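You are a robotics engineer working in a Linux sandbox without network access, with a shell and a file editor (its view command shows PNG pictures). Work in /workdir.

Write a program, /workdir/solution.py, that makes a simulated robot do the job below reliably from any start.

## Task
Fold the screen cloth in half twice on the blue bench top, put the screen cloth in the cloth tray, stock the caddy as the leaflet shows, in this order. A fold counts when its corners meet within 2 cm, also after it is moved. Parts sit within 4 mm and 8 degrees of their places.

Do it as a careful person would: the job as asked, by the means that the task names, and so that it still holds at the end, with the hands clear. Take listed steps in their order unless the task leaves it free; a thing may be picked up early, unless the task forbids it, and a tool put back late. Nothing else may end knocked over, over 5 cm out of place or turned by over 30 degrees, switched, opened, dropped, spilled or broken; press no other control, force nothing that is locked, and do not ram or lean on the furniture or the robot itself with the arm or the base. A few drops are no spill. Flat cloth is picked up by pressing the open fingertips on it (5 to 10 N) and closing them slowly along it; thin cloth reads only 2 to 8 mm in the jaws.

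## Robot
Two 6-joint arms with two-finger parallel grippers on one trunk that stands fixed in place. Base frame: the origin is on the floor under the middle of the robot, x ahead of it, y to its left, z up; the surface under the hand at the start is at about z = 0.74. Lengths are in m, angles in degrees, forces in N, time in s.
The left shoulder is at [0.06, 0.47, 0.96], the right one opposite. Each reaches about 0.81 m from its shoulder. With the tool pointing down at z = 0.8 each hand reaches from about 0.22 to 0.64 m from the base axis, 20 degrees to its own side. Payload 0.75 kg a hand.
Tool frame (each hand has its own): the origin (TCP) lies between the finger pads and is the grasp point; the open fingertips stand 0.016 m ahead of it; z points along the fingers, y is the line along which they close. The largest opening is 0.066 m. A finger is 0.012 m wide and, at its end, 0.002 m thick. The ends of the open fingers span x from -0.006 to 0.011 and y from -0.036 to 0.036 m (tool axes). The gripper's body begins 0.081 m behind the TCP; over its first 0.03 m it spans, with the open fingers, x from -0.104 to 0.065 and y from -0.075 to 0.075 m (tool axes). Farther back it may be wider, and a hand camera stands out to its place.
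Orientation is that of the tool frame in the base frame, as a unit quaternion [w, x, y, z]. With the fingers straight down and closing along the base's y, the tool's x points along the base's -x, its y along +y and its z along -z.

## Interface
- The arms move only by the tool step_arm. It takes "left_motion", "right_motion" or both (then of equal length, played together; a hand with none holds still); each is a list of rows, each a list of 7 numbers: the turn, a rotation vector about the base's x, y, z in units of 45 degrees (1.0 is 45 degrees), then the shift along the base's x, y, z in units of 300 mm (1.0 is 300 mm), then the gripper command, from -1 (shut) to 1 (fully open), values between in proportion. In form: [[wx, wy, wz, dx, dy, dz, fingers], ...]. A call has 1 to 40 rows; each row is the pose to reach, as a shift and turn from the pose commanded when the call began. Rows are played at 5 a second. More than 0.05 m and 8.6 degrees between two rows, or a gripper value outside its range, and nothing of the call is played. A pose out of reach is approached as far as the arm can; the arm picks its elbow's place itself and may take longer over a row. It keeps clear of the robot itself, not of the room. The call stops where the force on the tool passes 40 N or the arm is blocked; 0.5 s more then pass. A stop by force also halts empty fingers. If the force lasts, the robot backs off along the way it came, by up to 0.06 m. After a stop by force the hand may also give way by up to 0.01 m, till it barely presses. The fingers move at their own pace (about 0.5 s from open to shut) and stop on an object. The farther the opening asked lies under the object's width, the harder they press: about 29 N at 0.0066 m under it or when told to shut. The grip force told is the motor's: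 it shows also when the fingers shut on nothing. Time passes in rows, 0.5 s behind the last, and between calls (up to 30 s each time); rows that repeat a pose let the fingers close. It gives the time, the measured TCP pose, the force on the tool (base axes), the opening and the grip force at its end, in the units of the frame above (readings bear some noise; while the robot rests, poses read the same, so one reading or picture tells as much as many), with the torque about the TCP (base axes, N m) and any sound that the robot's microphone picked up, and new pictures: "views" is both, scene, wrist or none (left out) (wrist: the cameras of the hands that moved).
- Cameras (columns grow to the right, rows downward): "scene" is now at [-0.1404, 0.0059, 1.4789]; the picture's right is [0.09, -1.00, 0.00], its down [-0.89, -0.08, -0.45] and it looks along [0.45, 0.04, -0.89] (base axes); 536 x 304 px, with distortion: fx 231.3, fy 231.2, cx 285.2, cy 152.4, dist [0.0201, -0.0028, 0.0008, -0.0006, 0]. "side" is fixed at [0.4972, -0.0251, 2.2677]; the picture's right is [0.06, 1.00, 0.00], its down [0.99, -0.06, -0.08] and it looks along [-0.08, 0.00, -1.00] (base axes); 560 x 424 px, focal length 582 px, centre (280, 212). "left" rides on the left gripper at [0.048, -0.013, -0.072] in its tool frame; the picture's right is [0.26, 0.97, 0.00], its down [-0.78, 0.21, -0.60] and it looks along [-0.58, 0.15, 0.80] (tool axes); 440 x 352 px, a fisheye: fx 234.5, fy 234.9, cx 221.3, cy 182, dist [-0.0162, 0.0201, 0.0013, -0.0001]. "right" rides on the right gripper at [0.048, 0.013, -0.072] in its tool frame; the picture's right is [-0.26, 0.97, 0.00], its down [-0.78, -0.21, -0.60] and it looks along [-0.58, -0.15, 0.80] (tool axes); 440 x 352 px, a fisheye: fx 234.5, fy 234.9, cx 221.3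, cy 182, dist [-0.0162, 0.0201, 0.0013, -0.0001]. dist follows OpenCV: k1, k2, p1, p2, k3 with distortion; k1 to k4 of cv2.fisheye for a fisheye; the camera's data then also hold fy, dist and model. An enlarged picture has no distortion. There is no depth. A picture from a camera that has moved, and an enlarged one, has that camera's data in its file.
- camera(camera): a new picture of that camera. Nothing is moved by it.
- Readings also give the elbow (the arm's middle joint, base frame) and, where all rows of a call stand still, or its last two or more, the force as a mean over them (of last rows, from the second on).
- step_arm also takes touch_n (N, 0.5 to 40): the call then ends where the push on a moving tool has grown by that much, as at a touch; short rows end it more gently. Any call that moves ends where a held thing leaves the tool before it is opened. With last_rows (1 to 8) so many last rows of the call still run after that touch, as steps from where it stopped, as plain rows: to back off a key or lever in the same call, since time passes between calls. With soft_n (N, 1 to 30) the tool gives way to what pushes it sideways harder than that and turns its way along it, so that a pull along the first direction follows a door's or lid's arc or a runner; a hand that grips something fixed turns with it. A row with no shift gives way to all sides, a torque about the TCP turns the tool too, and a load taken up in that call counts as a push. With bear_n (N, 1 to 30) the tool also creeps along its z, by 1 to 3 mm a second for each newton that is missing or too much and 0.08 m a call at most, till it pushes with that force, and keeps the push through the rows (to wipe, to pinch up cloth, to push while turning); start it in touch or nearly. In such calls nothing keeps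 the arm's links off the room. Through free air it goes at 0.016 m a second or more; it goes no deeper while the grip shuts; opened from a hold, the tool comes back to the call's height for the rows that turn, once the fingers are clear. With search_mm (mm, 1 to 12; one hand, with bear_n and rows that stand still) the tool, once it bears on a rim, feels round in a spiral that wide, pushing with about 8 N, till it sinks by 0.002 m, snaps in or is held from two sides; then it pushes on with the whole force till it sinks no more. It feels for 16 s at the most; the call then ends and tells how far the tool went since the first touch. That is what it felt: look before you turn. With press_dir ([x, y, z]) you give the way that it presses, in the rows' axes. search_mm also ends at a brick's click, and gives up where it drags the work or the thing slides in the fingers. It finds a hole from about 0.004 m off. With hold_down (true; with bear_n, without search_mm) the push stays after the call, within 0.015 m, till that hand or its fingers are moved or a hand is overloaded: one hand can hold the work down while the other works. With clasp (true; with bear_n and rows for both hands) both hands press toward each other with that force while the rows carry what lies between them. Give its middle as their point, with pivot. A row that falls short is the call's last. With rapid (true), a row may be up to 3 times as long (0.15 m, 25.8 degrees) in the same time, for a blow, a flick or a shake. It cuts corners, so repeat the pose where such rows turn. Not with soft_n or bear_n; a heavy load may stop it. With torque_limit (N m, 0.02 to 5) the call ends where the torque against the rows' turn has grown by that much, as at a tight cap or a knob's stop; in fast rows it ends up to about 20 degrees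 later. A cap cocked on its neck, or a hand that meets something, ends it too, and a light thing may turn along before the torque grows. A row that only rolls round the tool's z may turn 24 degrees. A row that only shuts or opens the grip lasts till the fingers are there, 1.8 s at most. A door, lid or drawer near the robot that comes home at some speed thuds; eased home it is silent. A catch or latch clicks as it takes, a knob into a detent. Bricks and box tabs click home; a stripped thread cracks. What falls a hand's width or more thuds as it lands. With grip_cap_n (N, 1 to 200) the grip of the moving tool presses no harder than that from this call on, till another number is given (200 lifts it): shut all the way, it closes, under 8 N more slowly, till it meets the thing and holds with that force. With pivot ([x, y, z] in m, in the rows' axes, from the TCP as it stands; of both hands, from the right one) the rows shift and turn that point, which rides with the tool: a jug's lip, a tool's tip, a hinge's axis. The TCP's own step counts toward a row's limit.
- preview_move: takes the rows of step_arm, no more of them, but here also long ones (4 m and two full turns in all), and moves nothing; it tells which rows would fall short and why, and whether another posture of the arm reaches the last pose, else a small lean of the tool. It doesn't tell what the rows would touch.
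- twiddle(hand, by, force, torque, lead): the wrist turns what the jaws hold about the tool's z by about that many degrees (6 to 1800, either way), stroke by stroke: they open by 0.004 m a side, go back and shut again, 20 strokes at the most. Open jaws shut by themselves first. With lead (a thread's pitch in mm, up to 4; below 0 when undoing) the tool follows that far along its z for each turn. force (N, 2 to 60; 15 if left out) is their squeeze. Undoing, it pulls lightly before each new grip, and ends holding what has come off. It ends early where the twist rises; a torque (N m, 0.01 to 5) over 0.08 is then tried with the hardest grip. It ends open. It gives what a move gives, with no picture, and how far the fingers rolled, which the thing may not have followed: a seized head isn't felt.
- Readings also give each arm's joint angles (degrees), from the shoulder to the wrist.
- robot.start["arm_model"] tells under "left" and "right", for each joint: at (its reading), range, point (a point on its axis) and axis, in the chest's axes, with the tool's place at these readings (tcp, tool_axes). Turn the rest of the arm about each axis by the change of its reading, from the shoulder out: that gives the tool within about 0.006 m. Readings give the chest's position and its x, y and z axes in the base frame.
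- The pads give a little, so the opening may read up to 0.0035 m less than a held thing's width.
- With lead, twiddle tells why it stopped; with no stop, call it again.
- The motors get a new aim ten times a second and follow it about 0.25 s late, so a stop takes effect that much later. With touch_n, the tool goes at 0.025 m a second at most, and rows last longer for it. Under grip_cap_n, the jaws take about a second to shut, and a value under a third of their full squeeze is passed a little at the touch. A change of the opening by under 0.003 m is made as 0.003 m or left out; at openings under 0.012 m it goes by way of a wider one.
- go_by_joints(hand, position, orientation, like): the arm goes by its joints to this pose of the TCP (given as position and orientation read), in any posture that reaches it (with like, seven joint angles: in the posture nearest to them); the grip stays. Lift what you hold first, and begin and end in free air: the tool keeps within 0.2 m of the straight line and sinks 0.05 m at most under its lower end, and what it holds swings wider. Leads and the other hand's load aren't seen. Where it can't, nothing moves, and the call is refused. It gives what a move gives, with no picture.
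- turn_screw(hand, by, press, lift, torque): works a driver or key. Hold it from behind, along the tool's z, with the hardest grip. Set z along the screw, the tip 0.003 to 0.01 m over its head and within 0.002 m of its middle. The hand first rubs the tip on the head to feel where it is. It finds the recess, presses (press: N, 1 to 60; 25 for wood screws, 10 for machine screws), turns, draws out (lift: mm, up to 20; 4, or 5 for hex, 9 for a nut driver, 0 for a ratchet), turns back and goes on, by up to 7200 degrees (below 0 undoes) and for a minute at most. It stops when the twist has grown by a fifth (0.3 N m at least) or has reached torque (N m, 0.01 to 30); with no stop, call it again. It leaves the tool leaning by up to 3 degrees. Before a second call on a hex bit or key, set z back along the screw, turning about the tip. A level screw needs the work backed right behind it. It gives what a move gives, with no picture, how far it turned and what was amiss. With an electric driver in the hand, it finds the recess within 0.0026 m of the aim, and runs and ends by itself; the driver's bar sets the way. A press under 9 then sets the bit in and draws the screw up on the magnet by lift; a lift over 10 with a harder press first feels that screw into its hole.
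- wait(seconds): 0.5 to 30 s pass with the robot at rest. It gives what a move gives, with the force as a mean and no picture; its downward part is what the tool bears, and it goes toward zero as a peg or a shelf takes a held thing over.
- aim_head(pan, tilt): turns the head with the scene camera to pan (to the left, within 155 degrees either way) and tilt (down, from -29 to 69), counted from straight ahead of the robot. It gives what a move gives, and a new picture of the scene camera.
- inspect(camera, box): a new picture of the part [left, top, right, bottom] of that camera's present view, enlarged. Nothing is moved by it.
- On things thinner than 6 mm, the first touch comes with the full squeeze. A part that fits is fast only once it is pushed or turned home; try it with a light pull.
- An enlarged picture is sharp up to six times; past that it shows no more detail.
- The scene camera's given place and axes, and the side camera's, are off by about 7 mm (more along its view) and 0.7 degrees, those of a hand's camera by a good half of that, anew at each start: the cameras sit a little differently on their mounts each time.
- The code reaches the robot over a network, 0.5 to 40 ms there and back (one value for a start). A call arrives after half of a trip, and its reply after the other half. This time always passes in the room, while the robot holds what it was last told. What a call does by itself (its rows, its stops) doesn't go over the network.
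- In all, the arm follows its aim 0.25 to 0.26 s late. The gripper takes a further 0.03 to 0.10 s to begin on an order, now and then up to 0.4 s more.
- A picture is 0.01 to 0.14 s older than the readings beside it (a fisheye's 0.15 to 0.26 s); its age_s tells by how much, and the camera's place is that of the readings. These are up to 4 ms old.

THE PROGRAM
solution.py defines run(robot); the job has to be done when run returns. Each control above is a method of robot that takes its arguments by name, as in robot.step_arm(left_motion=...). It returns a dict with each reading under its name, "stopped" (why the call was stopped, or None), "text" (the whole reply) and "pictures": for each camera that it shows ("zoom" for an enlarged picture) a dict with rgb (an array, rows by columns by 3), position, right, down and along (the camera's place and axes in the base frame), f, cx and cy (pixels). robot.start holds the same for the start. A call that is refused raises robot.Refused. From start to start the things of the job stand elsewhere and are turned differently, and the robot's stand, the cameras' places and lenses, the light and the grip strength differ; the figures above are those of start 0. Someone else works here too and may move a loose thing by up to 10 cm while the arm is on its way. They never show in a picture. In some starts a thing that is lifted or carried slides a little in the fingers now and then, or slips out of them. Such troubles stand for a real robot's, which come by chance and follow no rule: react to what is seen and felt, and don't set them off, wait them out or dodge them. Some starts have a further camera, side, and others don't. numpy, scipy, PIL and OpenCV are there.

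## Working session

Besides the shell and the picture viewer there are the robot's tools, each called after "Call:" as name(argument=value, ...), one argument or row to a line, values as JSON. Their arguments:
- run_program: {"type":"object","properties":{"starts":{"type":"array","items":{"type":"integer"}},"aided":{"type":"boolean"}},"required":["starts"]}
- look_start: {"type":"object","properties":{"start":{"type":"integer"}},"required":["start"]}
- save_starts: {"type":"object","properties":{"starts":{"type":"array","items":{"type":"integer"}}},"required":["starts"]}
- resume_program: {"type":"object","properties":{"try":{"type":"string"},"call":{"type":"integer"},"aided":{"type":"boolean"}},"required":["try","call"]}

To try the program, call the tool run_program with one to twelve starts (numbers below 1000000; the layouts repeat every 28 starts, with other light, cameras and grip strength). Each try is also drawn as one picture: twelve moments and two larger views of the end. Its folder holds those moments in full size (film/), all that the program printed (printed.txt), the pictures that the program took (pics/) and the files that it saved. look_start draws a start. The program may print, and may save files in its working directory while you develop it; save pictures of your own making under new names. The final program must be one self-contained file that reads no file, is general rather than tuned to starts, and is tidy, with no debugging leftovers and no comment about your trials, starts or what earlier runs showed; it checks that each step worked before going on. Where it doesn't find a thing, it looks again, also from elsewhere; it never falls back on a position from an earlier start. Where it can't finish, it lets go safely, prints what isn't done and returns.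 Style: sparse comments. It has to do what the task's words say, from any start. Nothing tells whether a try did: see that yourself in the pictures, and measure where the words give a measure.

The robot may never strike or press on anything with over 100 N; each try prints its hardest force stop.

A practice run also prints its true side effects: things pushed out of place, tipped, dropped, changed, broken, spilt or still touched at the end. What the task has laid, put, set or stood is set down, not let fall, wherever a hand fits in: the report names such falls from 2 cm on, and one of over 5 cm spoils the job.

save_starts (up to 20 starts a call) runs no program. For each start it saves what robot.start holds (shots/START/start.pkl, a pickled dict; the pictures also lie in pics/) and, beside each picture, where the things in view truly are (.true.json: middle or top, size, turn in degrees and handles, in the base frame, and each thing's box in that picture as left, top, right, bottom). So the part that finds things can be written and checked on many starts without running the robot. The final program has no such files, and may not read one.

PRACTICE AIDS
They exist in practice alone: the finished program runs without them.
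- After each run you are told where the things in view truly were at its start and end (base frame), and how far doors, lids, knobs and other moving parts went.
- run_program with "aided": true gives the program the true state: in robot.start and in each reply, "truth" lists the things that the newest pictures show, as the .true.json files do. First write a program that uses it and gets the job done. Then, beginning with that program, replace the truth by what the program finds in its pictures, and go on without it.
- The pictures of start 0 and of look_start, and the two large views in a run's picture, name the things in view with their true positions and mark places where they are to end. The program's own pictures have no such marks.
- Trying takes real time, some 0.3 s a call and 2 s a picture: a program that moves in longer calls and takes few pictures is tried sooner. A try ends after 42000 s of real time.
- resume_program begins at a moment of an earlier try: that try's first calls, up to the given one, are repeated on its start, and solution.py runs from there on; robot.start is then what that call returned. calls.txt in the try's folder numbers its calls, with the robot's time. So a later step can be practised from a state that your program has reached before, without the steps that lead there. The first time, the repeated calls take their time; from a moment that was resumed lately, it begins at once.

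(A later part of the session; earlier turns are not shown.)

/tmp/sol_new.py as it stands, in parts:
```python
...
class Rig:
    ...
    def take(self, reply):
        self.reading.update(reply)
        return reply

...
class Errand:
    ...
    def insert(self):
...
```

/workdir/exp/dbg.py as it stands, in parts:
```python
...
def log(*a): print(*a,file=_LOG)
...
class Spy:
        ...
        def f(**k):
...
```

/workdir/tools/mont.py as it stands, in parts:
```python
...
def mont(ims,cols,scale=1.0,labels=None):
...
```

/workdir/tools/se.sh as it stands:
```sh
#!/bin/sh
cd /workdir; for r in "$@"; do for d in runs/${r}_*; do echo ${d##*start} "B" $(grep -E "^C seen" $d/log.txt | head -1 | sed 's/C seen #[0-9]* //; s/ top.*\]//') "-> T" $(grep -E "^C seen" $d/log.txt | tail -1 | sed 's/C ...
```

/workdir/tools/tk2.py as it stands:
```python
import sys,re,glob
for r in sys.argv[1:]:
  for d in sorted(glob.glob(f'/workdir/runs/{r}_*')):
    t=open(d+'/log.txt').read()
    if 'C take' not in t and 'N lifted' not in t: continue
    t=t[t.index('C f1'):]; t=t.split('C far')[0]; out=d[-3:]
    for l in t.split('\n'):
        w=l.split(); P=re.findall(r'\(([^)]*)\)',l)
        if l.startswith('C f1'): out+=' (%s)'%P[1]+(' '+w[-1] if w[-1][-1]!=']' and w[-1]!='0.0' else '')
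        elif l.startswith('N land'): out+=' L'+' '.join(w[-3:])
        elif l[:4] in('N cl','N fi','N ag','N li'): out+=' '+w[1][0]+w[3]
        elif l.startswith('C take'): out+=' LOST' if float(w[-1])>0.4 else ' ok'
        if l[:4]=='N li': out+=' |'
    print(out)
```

Call:
run_program(
  starts=[587,579,577,575],
  aided=true,
)

```text
start 587: the program ran to its end; ended at 245 s after 159 calls; force stops 0; side effects: none; picture: runs/300_start587/film.png
truly, at the start (base frame, m): screen cloth middle [0.394, 0.067, 0.741], its own corners [[0.219, 0.186, 0.741], [0.274, -0.107, 0.741], [0.567, -0.047, 0.742], [0.512, 0.236, 0.741]], 100% lying open; blue bench top top [0.535, 0.025, 0.74], turned -90.0 degrees; cloth tray inside top [0.385, 0.36, 0.744], turned -90.0 degrees; cleaning caddy middle [0.486, -0.272, 0.754], turned -84.0 degrees; solvent bottle middle [0.353, -0.366, 0.793], turned -72.0 degrees; screen spray middle [0.224, -0.494, 0.794], turned -83.0 degrees; finger cot tube middle [0.303, -0.444, 0.775], turned 75.0 degrees; air blower middle [0.4, -0.517, 0.794], turned 96.0 degrees; swab tube middle [0.355, -0.255, 0.783], turned -151.0 degrees; lens brush middle [0.351, -0.315, 0.78], turned 90.0 degrees; inspection torch middle [0.328, -0.171, 0.782], turned 86.0 degrees; sticker tub middle [0.22, -0.246, 0.769], turned -54.0 degrees
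truly, at the end (base frame, m): screen cloth middle [0.392, 0.37, 0.748], its own corners [[0.464, 0.306, 0.746], [0.467, 0.303, 0.754], [0.469, 0.312, 0.759], [0.458, 0.307, 0.745]], 26% lying open; blue bench top top [0.535, 0.025, 0.74], turned -90.0 degrees; cloth tray inside top [0.385, 0.36, 0.744], turned -90.0 degrees; cleaning caddy middle [0.486, -0.272, 0.754], turned -84.0 degrees; solvent bottle middle [0.353, -0.366, 0.793], turned -72.0 degrees; screen spray middle [0.224, -0.494, 0.794], turned -83.0 degrees; finger cot tube middle [0.303, -0.444, 0.775], turned 75.0 degrees; air blower middle [0.4, -0.517, 0.794], turned 96.0 degrees; swab tube middle [0.355, -0.255, 0.783], turned -151.0 degrees; lens brush middle [0.351, -0.315, 0.78], turned 90.0 degrees; inspection torch middle [0.328, -0.171, 0.782], turned 86.0 degrees; sticker tub middle [0.22, -0.246, 0.769], turned -54.0 degrees; cloth tray middle [0.385, 0.36, 0.752], turned -90.0 degrees; red lead middle [0.342, -0.915, 0.742]; red power plug middle [0.49, -0.88, 0.745], turned -90.0 degrees
Stopped: end. Not done: x.

start 579: the program ran to its end; ended at 236 s after 156 calls; force stops 0; side effects: none; picture: runs/300_start579/film.png
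truly, at the start (base frame, m): screen cloth middle [0.407, 0.12, 0.741], its own corners [[0.243, 0.253, 0.741], [0.273, -0.043, 0.741], [0.57, -0.008, 0.742], [0.538, 0.279, 0.741]], 100% lying open; blue bench top top [0.585, 0.075, 0.74], turned -90.0 degrees; cloth tray inside top [0.435, 0.41, 0.744], turned -90.0 degrees; cleaning caddy middle [0.554, -0.308, 0.754], turned -65.0 degrees; solvent bottle middle [0.398, -0.307, 0.793], turned 50.0 degrees; screen spray middle [0.264, -0.337, 0.794], turned -171.0 degrees; finger cot tube middle [0.329, -0.387, 0.775], turned 166.0 degrees; air blower middle [0.294, -0.264, 0.794], turned 148.0 degrees; swab tube middle [0.291, -0.1, 0.783], turned -156.0 degrees; lens brush middle [0.447, -0.135, 0.78], turned -152.0 degrees; inspection torch middle [0.369, -0.442, 0.782], turned 43.0 degrees; sticker tub middle [0.385, -0.114, 0.769], turned -142.0 degrees; leaflet middle [0.774, -0.225, 0.873], turned -90.0 degrees
truly, at the end (base frame, m): screen cloth middle [0.432, 0.419, 0.748], its own corners [[0.503, 0.346, 0.746], [0.497, 0.343, 0.757], [0.501, 0.358, 0.76], [0.499, 0.349, 0.745]], 26% lying open; blue bench top top [0.585, 0.075, 0.74], turned -90.0 degrees; cloth tray inside top [0.435, 0.41, 0.744], turned -90.0 degrees; cleaning caddy middle [0.554, -0.308, 0.754], turned -65.0 degrees; solvent bottle middle [0.398, -0.307, 0.793], turned 50.0 degrees; screen spray middle [0.264, -0.337, 0.794], turned -171.0 degrees; finger cot tube middle [0.329, -0.387, 0.775], turned 166.0 degrees; air blower middle [0.294, -0.264, 0.794], turned 148.0 degrees; swab tube middle [0.291, -0.1, 0.783], turned -156.0 degrees; lens brush middle [0.447, -0.135, 0.78], turned -152.0 degrees; inspection torch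 middle [0.369, -0.442, 0.782], turned 43.0 degrees; sticker tub middle [0.385, -0.114, 0.769], turned -142.0 degrees; cloth tray middle [0.435, 0.41, 0.752], turned -90.0 degrees; red lead middle [0.392, -0.865, 0.742]; red power plug middle [0.54, -0.83, 0.745], turned -90.0 degrees
Stopped: end. Not done: x.

start 577: the program ran to its end; ended at 245 s after 161 calls; force stops 0; side effects: none; picture: runs/300_start577/film.png
truly, at the start (base frame, m): screen cloth middle [0.397, 0.068, 0.741], its own corners [[0.251, 0.221, 0.741], [0.243, -0.077, 0.741], [0.542, -0.08, 0.742], [0.548, 0.209, 0.741]], 100% lying open; blue bench top top [0.535, 0.025, 0.74], turned -90.0 degrees; cloth tray inside top [0.385, 0.36, 0.744], turned -90.0 degrees; cleaning caddy middle [0.518, -0.411, 0.754], turned -89.0 degrees; solvent bottle middle [0.387, -0.519, 0.793], turned 156.0 degrees; screen spray middle [0.293, -0.296, 0.794], turned 68.0 degrees; finger cot tube middle [0.39, -0.396, 0.775], turned -9.0 degrees; air blower middle [0.233, -0.199, 0.794], turned 111.0 degrees; swab tube middle [0.442, -0.143, 0.783], turned 63.0 degrees; lens brush middle [0.293, -0.406, 0.78], turned -78.0 degrees; inspection torch middle [0.352, -0.225, 0.782], turned -46.0 degrees; sticker tub middle [0.233, -0.339, 0.769], turned -1.0 degrees; cloth tray middle [0.385, 0.36, 0.752], turned -90.0 degrees
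truly, at the end (base frame, m): screen cloth middle [0.381, 0.375, 0.748], its own corners [[0.453, 0.305, 0.747], [0.449, 0.306, 0.756], [0.449, 0.309, 0.76], [0.45, 0.308, 0.745]], 26% lying open; blue bench top top [0.535, 0.025, 0.74], turned -90.0 degrees; cloth tray inside top [0.385, 0.36, 0.744], turned -90.0 degrees; cleaning caddy middle [0.518, -0.411, 0.754], turned -89.0 degrees; solvent bottle middle [0.387, -0.519, 0.793], turned 156.0 degrees; screen spray middle [0.293, -0.296, 0.794], turned 68.0 degrees; finger cot tube middle [0.39, -0.396, 0.775], turned -9.0 degrees; air blower middle [0.233, -0.199, 0.794], turned 111.0 degrees; swab tube middle [0.442, -0.143, 0.783], turned 63.0 degrees; lens brush middle [0.293, -0.406, 0.78], turned -78.0 degrees; inspection torch middle [0.352, -0.225, 0.782], turned -46.0 degrees; sticker tub middle [0.233, -0.339, 0.769], turned -1.0 degrees; cloth tray middle [0.385, 0.36, 0.752], turned -90.0 degrees; red lead middle [0.342, -0.915, 0.742]; red power plug middle [0.49, -0.88, 0.745], turned -90.0 degrees
Stopped: end. Not done: x.

start 575: the program ran to its end; ended at 238 s after 157 calls; force stops 0; side effects: none; picture: runs/300_start575/film.png
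truly, at the start (base frame, m): screen cloth middle [0.467, 0.057, 0.741], its own corners [[0.309, 0.198, 0.741], [0.325, -0.1, 0.741], [0.623, -0.079, 0.742], [0.606, 0.209, 0.741]], 100% lying open; blue bench top top [0.585, 0.025, 0.74], turned -90.0 degrees; cloth tray inside top [0.435, 0.36, 0.744], turned -90.0 degrees; cleaning caddy middle [0.585, -0.282, 0.754], turned -89.0 degrees; solvent bottle middle [0.546, -0.467, 0.793], turned 120.0 degrees; screen spray middle [0.347, -0.14, 0.794], turned -118.0 degrees; finger cot tube middle [0.433, -0.196, 0.775], turned -109.0 degrees; air blower middle [0.339, -0.456, 0.794], turned -77.0 degrees; swab tube middle [0.383, -0.323, 0.783], turned 75.0 degrees; lens brush middle [0.282, -0.282, 0.78], turned -89.0 degrees; inspection torch middle [0.331, -0.317, 0.782], turned 164.0 degrees; sticker tub middle [0.282, -0.205, 0.769], turned 43.0 degrees; leaflet middle [0.766, -0.265, 0.873], turned -90.0 degrees
truly, at the end (base frame, m): screen cloth middle [0.432, 0.376, 0.748], its own corners [[0.499, 0.302, 0.747], [0.497, 0.301, 0.756], [0.492, 0.304, 0.759], [0.496, 0.304, 0.745]], 25% lying open; blue bench top top [0.585, 0.025, 0.74], turned -90.0 degrees; cloth tray inside top [0.435, 0.36, 0.744], turned -90.0 degrees; cleaning caddy middle [0.585, -0.282, 0.754], turned -89.0 degrees; solvent bottle middle [0.546, -0.467, 0.793], turned 120.0 degrees; screen spray middle [0.347, -0.14, 0.794], turned -118.0 degrees; finger cot tube middle [0.433, -0.196, 0.775], turned -109.0 degrees; air blower middle [0.339, -0.456, 0.794], turned -77.0 degrees; swab tube middle [0.383, -0.323, 0.783], turned 75.0 degrees; lens brush middle [0.282, -0.282, 0.78], turned -89.0 degrees; inspection torch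 middle [0.331, -0.317, 0.782], turned 164.0 degrees; sticker tub middle [0.282, -0.205, 0.769], turned 43.0 degrees; cloth tray middle [0.435, 0.36, 0.752], turned -90.0 degrees; red lead middle [0.392, -0.915, 0.742]
Stopped: end. Not done: x.
```

```bash
cd /workdir && cp sol_299.py solution.py; python3 tools/tk2.py 300; sh tools/se.sh 300; for d in runs/292_* runs/297_* runs/300_*; do echo ${d##*/} $(grep "^C take" $d/log.txt | tail -1 | awk '{print $(NF-1)}') $(grep "^C far" $d/log.txt | sed 's/C far #[0-9]* //; s/c3,c2//') "|" $(grep "^C held" $d/log.txt | sed 's/C held #[0-9]* //; s/max.*c3//') "|" $(grep "^C seen" $d/log.txt | head -1 | sed 's/C seen #[0-9]* //; s/ top.*//'); done | sort -k2 -n
```

```text
575 (5 9 2) LNone 3.5 3.0 (-7 7 5) 12.5 c7.3 l5.0 | ok
577 (3 4 2) LNone 4.4 3.2 (-3 1 10) 12.9 c5.4 l5.4 | ok
579 (3 6 2) LNone 3.8 3.0 (-4 5 9) 12.7 c6.8 l5.0 | ok
587 (2 3 2) LNone 5.1 3.3 (-3 1 14) 11.2 c8.6 f7.2 l7.2 | ok
575 B (3 7 1) (11 5 10) (8 -4 13) max 17 4.8 7.3 -> T (2 3 2) (3 1 11) (-0 -4 14) max 15 2.9 5.3 D0
577 B (3 4 2) (7 1 12) (3 -1 15) max 15 1.8 4.9 -> T (3 3 2) (2 -1 11) (-1 -1 15) max 15 1.1 4.8 D0
579 B (3 7 1) (10 -0 12) (6 -5 14) max 18 2.3 9.9 -> T (3 4 1) (6 -2 12) (-9 2 15) max 19 1.4 13.1 D0
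587 B (2 7 2) (16 3 11) (4 4 18) max 20 12.5 2.5 -> T (1 6 1) (4 9 9) (-5 11 14) max 18 7.5 4.4 D0
292_start524 2.4 (1 10 1) (1 -4 9) (148 61) (45 57) [155.4 70. ] [151.3 71.3] | (1 10 1) (-31 -11 31) (-32 -8 22) (148 61 0) [-34.8 -22.7] | (1 10 0) (5 6 1) (3 7 3) max 10
292_start546 2.9 (20 17 0) (-0 -1 30) (129 50) (40 61) [151.4 67.9] [150.6 68.3] | (20 17 3) (-15 5 43) (-15 5 13) (129 50 0) [-36.3 -23.1] | (20 17 0) (29 14 2) (24 11 14) max 32
292_start548 2.9 (2 8 1) (1 0 33) (145 62) (37 60) [151.7 68.3] [150.4 69.2] | (2 8 1) (-32 -5 43) (-32 -5 11) (145 62 1) [-35.8 -22.6] | (2 8 2) (10 2 2) (0 0 16) max 17
292_start553 2.9 (4 8 1) (2 2 31) (141 64) (30 64) [148.2 71.8] [147.4 71.7] | (4 8 1) (-27 -0 41) (-30 -3 11) (141 64 1) [-35. -21.3] | (3 7 2) (8 4 3) (-1 -1 17) max 17
297_start559 3.8 (3 8 1) (-0 3 6) (148 61) (39 65) [151.6 70.2] [152.9 68.6] | (3 8 1) (-29 1 15) (-29 -2 9) (148 61 1) [-31.7 -17.2] | (4 7 2) (10 4 12) (7 1 14) max 16
292_start551 3.9 (-10 24 -1) (-2 4 6) (147 58) (46 61) [151.1 67.6] [141.3 81. ] | (-9 24 -1) (-41 14 18) (-40 10 12) (147 58 1) [-31.9 -20.8] | (-9 24 0) (1 14 15) (-12 13 13) max 26
292_start511 4.0 (2 7 2) (-0 4 6) (146 59) (42 57) [154.9 64.2] [150.2 65.4] | (2 6 1) (-28 -0 17) (-28 -4 10) (146 59 1) [-31.2 -21.8] | (2 7 2) (13 3 10) (6 1 15) max 17
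292_start539 4.2 (4 5 2) (-0 5 4) (150 59) (49 61) [155.5 65. ] [154.3 63.1] | (4 4 2) (-28 2 14) (-27 -3 10) (150 59 1) [-30.9 -21.4] | (5 5 2) (13 1 11) (9 -2 14) max 17
297_start555 4.2 (-0 10 -1) (-1 6 4) (145 64) (38 64) [150.7 72.2] [146.5 74.1] | (-0 10 -1) (-30 5 13) (-30 -1 10) (145 64 1) [-30.6 -22.5] | (-0 10 0) (7 7 14) (1 1 15) max 18
297_start561 4.2 (4 4 2) (0 0 6) (145 62) (33 62) [151.3 67.5] [151.1 66.5] | (3 4 2) (-28 -5 16) (-28 -5 11) (146 62 0) [-30.8 -17.9] | (4 4 2) (6 -1 17) (2 -3 19) max 19
292_start547 4.3 (4 5 2) (-1 5 6) (145 64) (40 64) [152.7 70. ] [152.6 69.7] | (5 5 2) (-26 1 16) (-26 -5 9) (145 64 1) [-32.1 -22.1] | (4 5 2) (14 2 11) (8 -2 14) max 18
292_start554 4.3 (3 8 1) (-0 3 5) (148 63) (42 64) [155.3 71.5] [151.1 71.4] | (2 8 1) (-30 2 15) (-30 -2 10) (149 63 1) [-31. -22.3] | (3 8 1) (14 3 12) (6 2 15) max 19
297_start556 4.3 (2 8 1) (1 8 6) (145 66) (37 65) [151. 73.8] [147.1 73.4] | (1 9 1) (-28 4 14) (-29 -5 9) (145 65 1) [-29.7 -24. ] | (1 9 1) (10 5 11) (2 0 15) max 17
297_start564 4.3 (3 8 0) (-0 5 5) (151 58) (46 59) [156.9 67.2] [154.4 66.5] | (3 8 0) (-28 1 14) (-28 -3 10) (151 58 0) [-30.9 -20.5] | (5 6 1) (14 1 11) (7 0 13) max 18
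297_start563 4.4 (4 4 2) (-0 2 6) (150 60) (46 62) [156.3 65.1] [155.3 63.9] | (5 4 2) (-28 1 16) (-28 -1 10) (150 60 0) [-30.3 -15.4] | (5 4 2) (15 2 12) (8 0 15) max 19
297_start560 4.8 (3 9 1) (-0 5 6) (146 62) (40 65) [153.1 71. ] [151.5 71.2] | (3 8 2) (-25 6 16) (-25 1 10) (147 62 0) [-28. -20.2] | (4 8 1) (15 5 12) (9 0 16) max 20
292_start550 4.9 (2 7 2) (-1 3 5) (145 61) (36 63) [151.4 68.3] [149.9 66.6] | (2 7 1) (-30 0 12) (-30 -3 8) (145 61 1) [-32.3 -21.1] | (2 7 1) (9 0 11) (3 -2 15) max 17
297_start532 4.9 (4 7 1) (-1 8 6) (146 60) (44 59) [152.8 66.9] [151.1 66.7] | (4 7 1) (-27 3 16) (-27 -5 10) (146 60 0) [-30.1 -22.6] | (3 7 1) (12 2 11) (4 -1 14) max 16
300_start575 5.0 (3 7 2) (-1 9 5) (145 61) (36 60) [152.6 68. ] [151. 67.2] | (4 7 1) (-28 2 11) (-28 -6 7) (145 61 1) [-31.4 -22.8] | (3 7 1) (11 5 10) (8 -4 13) max 17
300_start579 5.0 (3 7 1) (0 6 5) (144 62) (34 61) [150.3 70. ] [150.7 68.1] | (3 7 1) (-28 0 12) (-28 -7 7) (144 62 1) [-32.1 -22.1] | (3 7 1) (10 -0 12) (6 -5 14) max 18
297_start506 5.1 (1 10 0) (-0 6 6) (151 55) (49 59) [156.5 65.5] [155.5 65.3] | (2 10 1) (-30 6 14) (-29 0 9) (151 55 0) [-31.5 -23. ] | (2 10 1) (10 7 11) (5 5 14) max 16
300_start577 5.4 (3 4 2) (0 5 6) (148 65) (43 64) [153.6 70.3] [153.4 68.8] | (3 4 2) (-29 -1 13) (-29 -6 8) (148 65 0) [-31. -20.8] | (3 4 2) (7 1 12) (3 -1 15) max 15
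292_start537 7.0 (0 12 1) (-1 5 6) (148 65) (36 69) [154. 76.1] [151.3 76.3] | (0 12 0) (-32 6 12) (-32 1 8) (149 65 1) [-32.3 -21.1] | (0 12 1) (4 8 10) (-2 3 15) max 17
297_start558 7.0 (3 4 2) (-2 4 13) (147 61) (42 58) [154.8 65.4] [152.8 65.1] | (3 4 1) (-28 -2 22) (-27 -7 9) (147 61 1) [-30.5 -19.4] | (4 5 2) (12 0 9) (7 -5 15) max 17
300_start587 7.2 (1 7 1) (-0 2 16) (147 64) (37 66) [151.6 71.9] [150.1 70.7] | (1 7 1) (-34 -0 24) (-34 -2 7) (147 64 1) [-33.3 -19.1] | (2 7 2) (16 3 11) (4 4 18) max 20
297_start552 7.4 (2 6 1) (-2 1 17) (146 61) (35 66) [151.4 67.4] [151.7 66.6] | (3 6 2) (-32 3 25) (-31 2 8) (146 60 0) [-32.3 -16.3] | (3 6 2) (10 4 10) (1 3 15) max 15
297_start551 7.8 (5 3 2) (-1 1 16) (147 64) (42 65) [154.2 69.1] [154.8 68.1] | (5 3 2) (-28 -1 25) (-27 -2 9) (147 64 0) [-31.1 -16.5] | (5 3 2) (12 1 10) (5 0 15) max 16
292_start549 8.3 (1 13 -1) (0 -1 15) (152 52) (43 64) [155.3 65.1] [155. 64.7] | (1 13 -1) (-34 8 23) (-32 9 8) (152 52 1) [-31.5 -20.1] | (1 13 0) (6 10 7) (-0 9 14) max 17
```

```bash
cd /workdir && python3 - <<'E'
import sys,glob,re,cv2,numpy as np
sys.path.insert(0,'tools'); from mont import mont
ims=[];lab=[]
def add(f,l,box):
    i=cv2.imread(f)[box[1]:box[3],box[0]:box[2]].astype(np.float32); i=cv2.resize(i,(390,390),interpolation=cv2.INTER_CUBIC)
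    ims.append(np.clip(255*(np.maximum(i,0)/np.percentile(i[...,2],99))**0.7,0,255).astype(np.uint8)); lab.append(l)
A=(160,70,290,200); Bx=(130,0,380,250)
add('runs/299_start587/pics/088_left.png','587 fail',A); add('runs/299_start587/pics/095_right.png','587',Bx)
add('runs/298_start575/pics/093_left.png','575 fail',A); add('runs/298_start575/pics/100_right.png','575',Bx)
for d in ('292_start548','292_start553','292_start524','297_start559','292_start539','297_start551'):
    t=open(f'runs/{d}/log.txt').read(); n=int(re.search(r'C far #(\d+)',t)[1]); g=re.findall(r'C take.* (\S+) \S+\n',t)[-1]
    add(f'runs/{d}/s_%03dl.png'%n,d[-3:]+' g'+g,A)
    add([f for f in sorted(glob.glob(f'runs/{d}/s_*r.png')) if int(f[-8:-5])>n][0],d[-3:],Bx)
cv2.imwrite('/tmp/z.png',mont(ims,4,1.0,lab))
E
```

```text
(no output)
```

View /tmp/z.png

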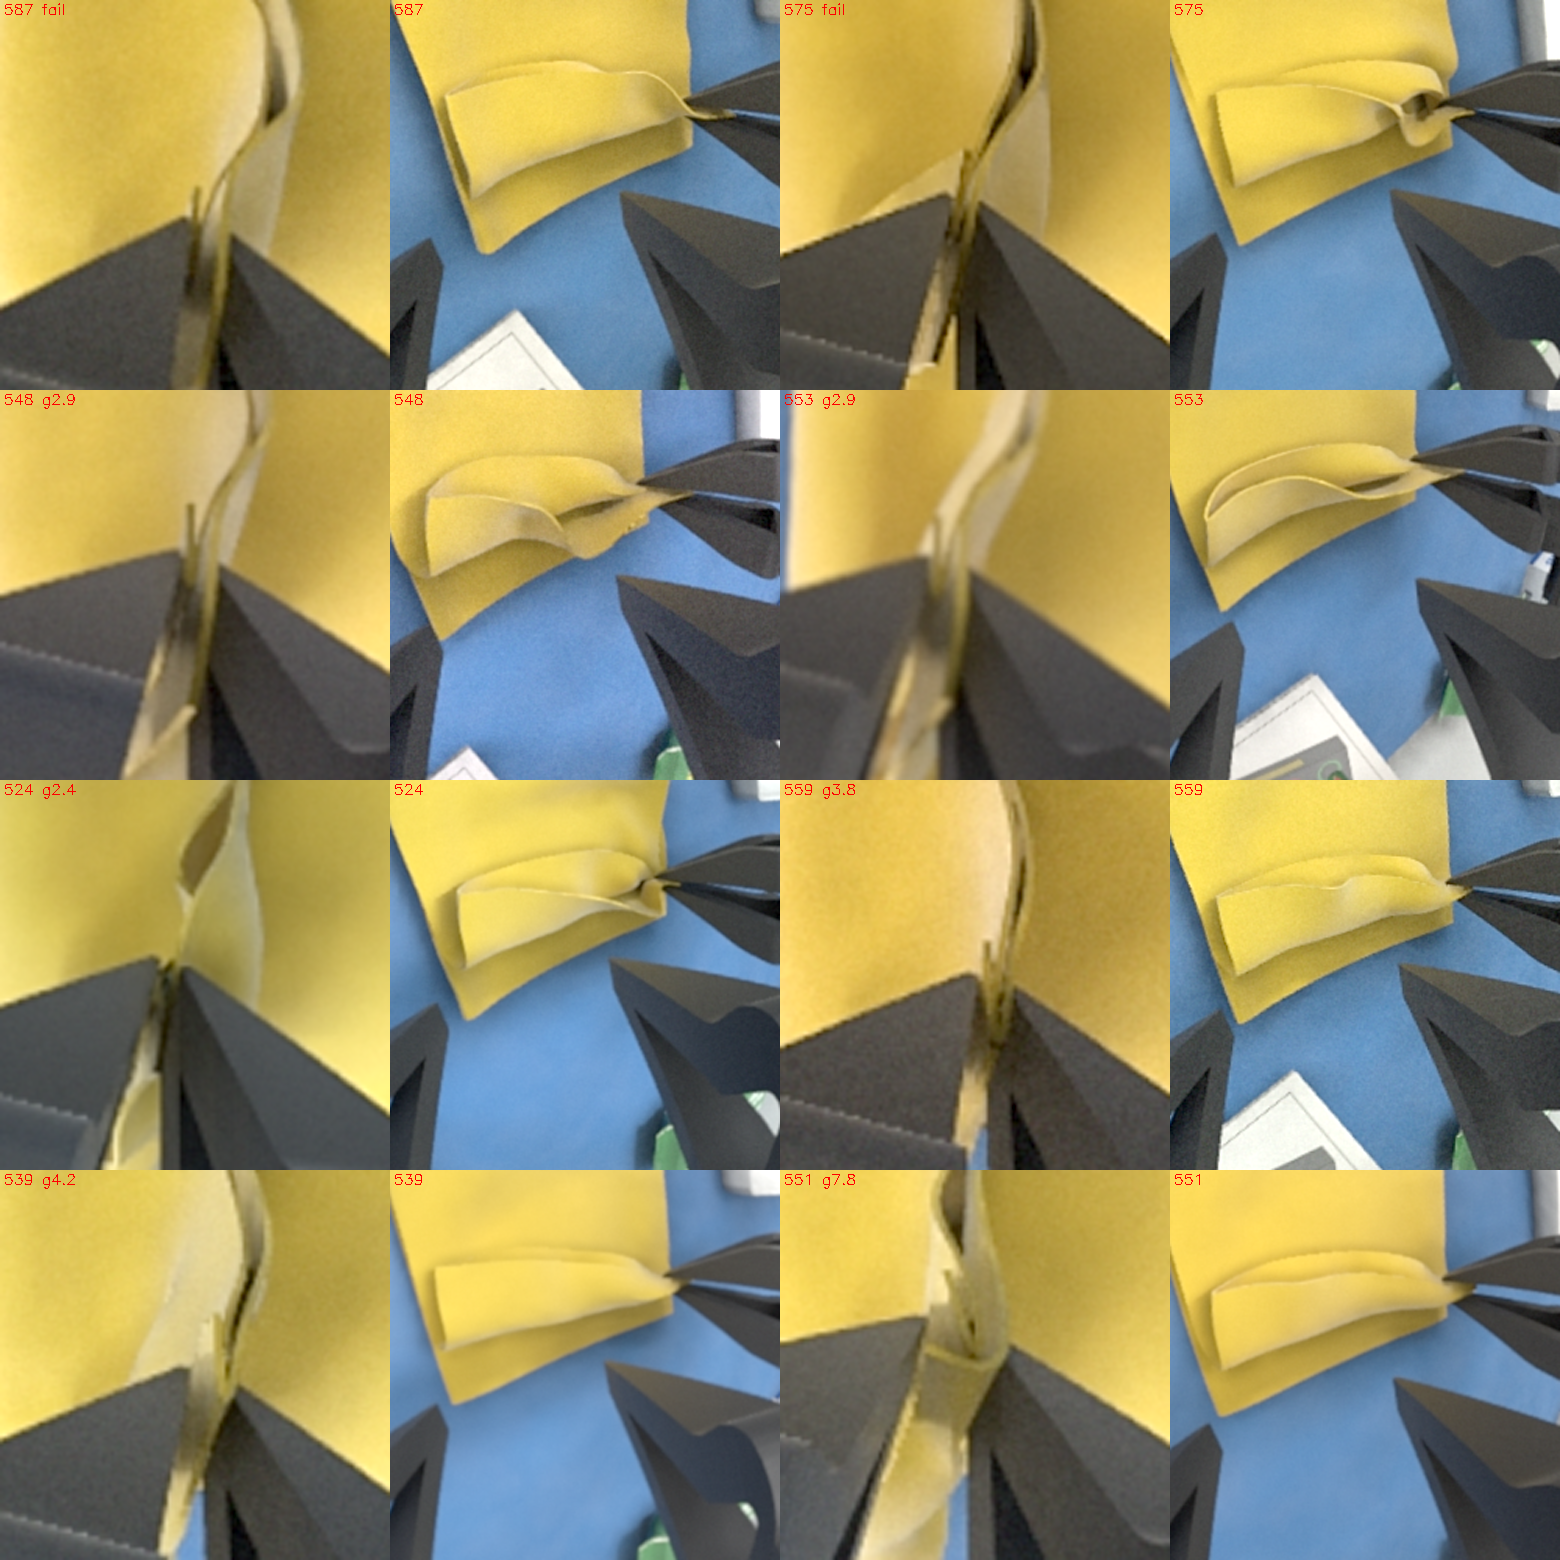

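```bash
cd /workdir && cp sol_299.py solution.py && python3 tools/lint.py && md5sum solution.py sol_299.py
```

```text
1de5a438c7fba9cdfbb994cc4e79ea8c  solution.py
1de5a438c7fba9cdfbb994cc4e79ea8c  sol_299.py
```

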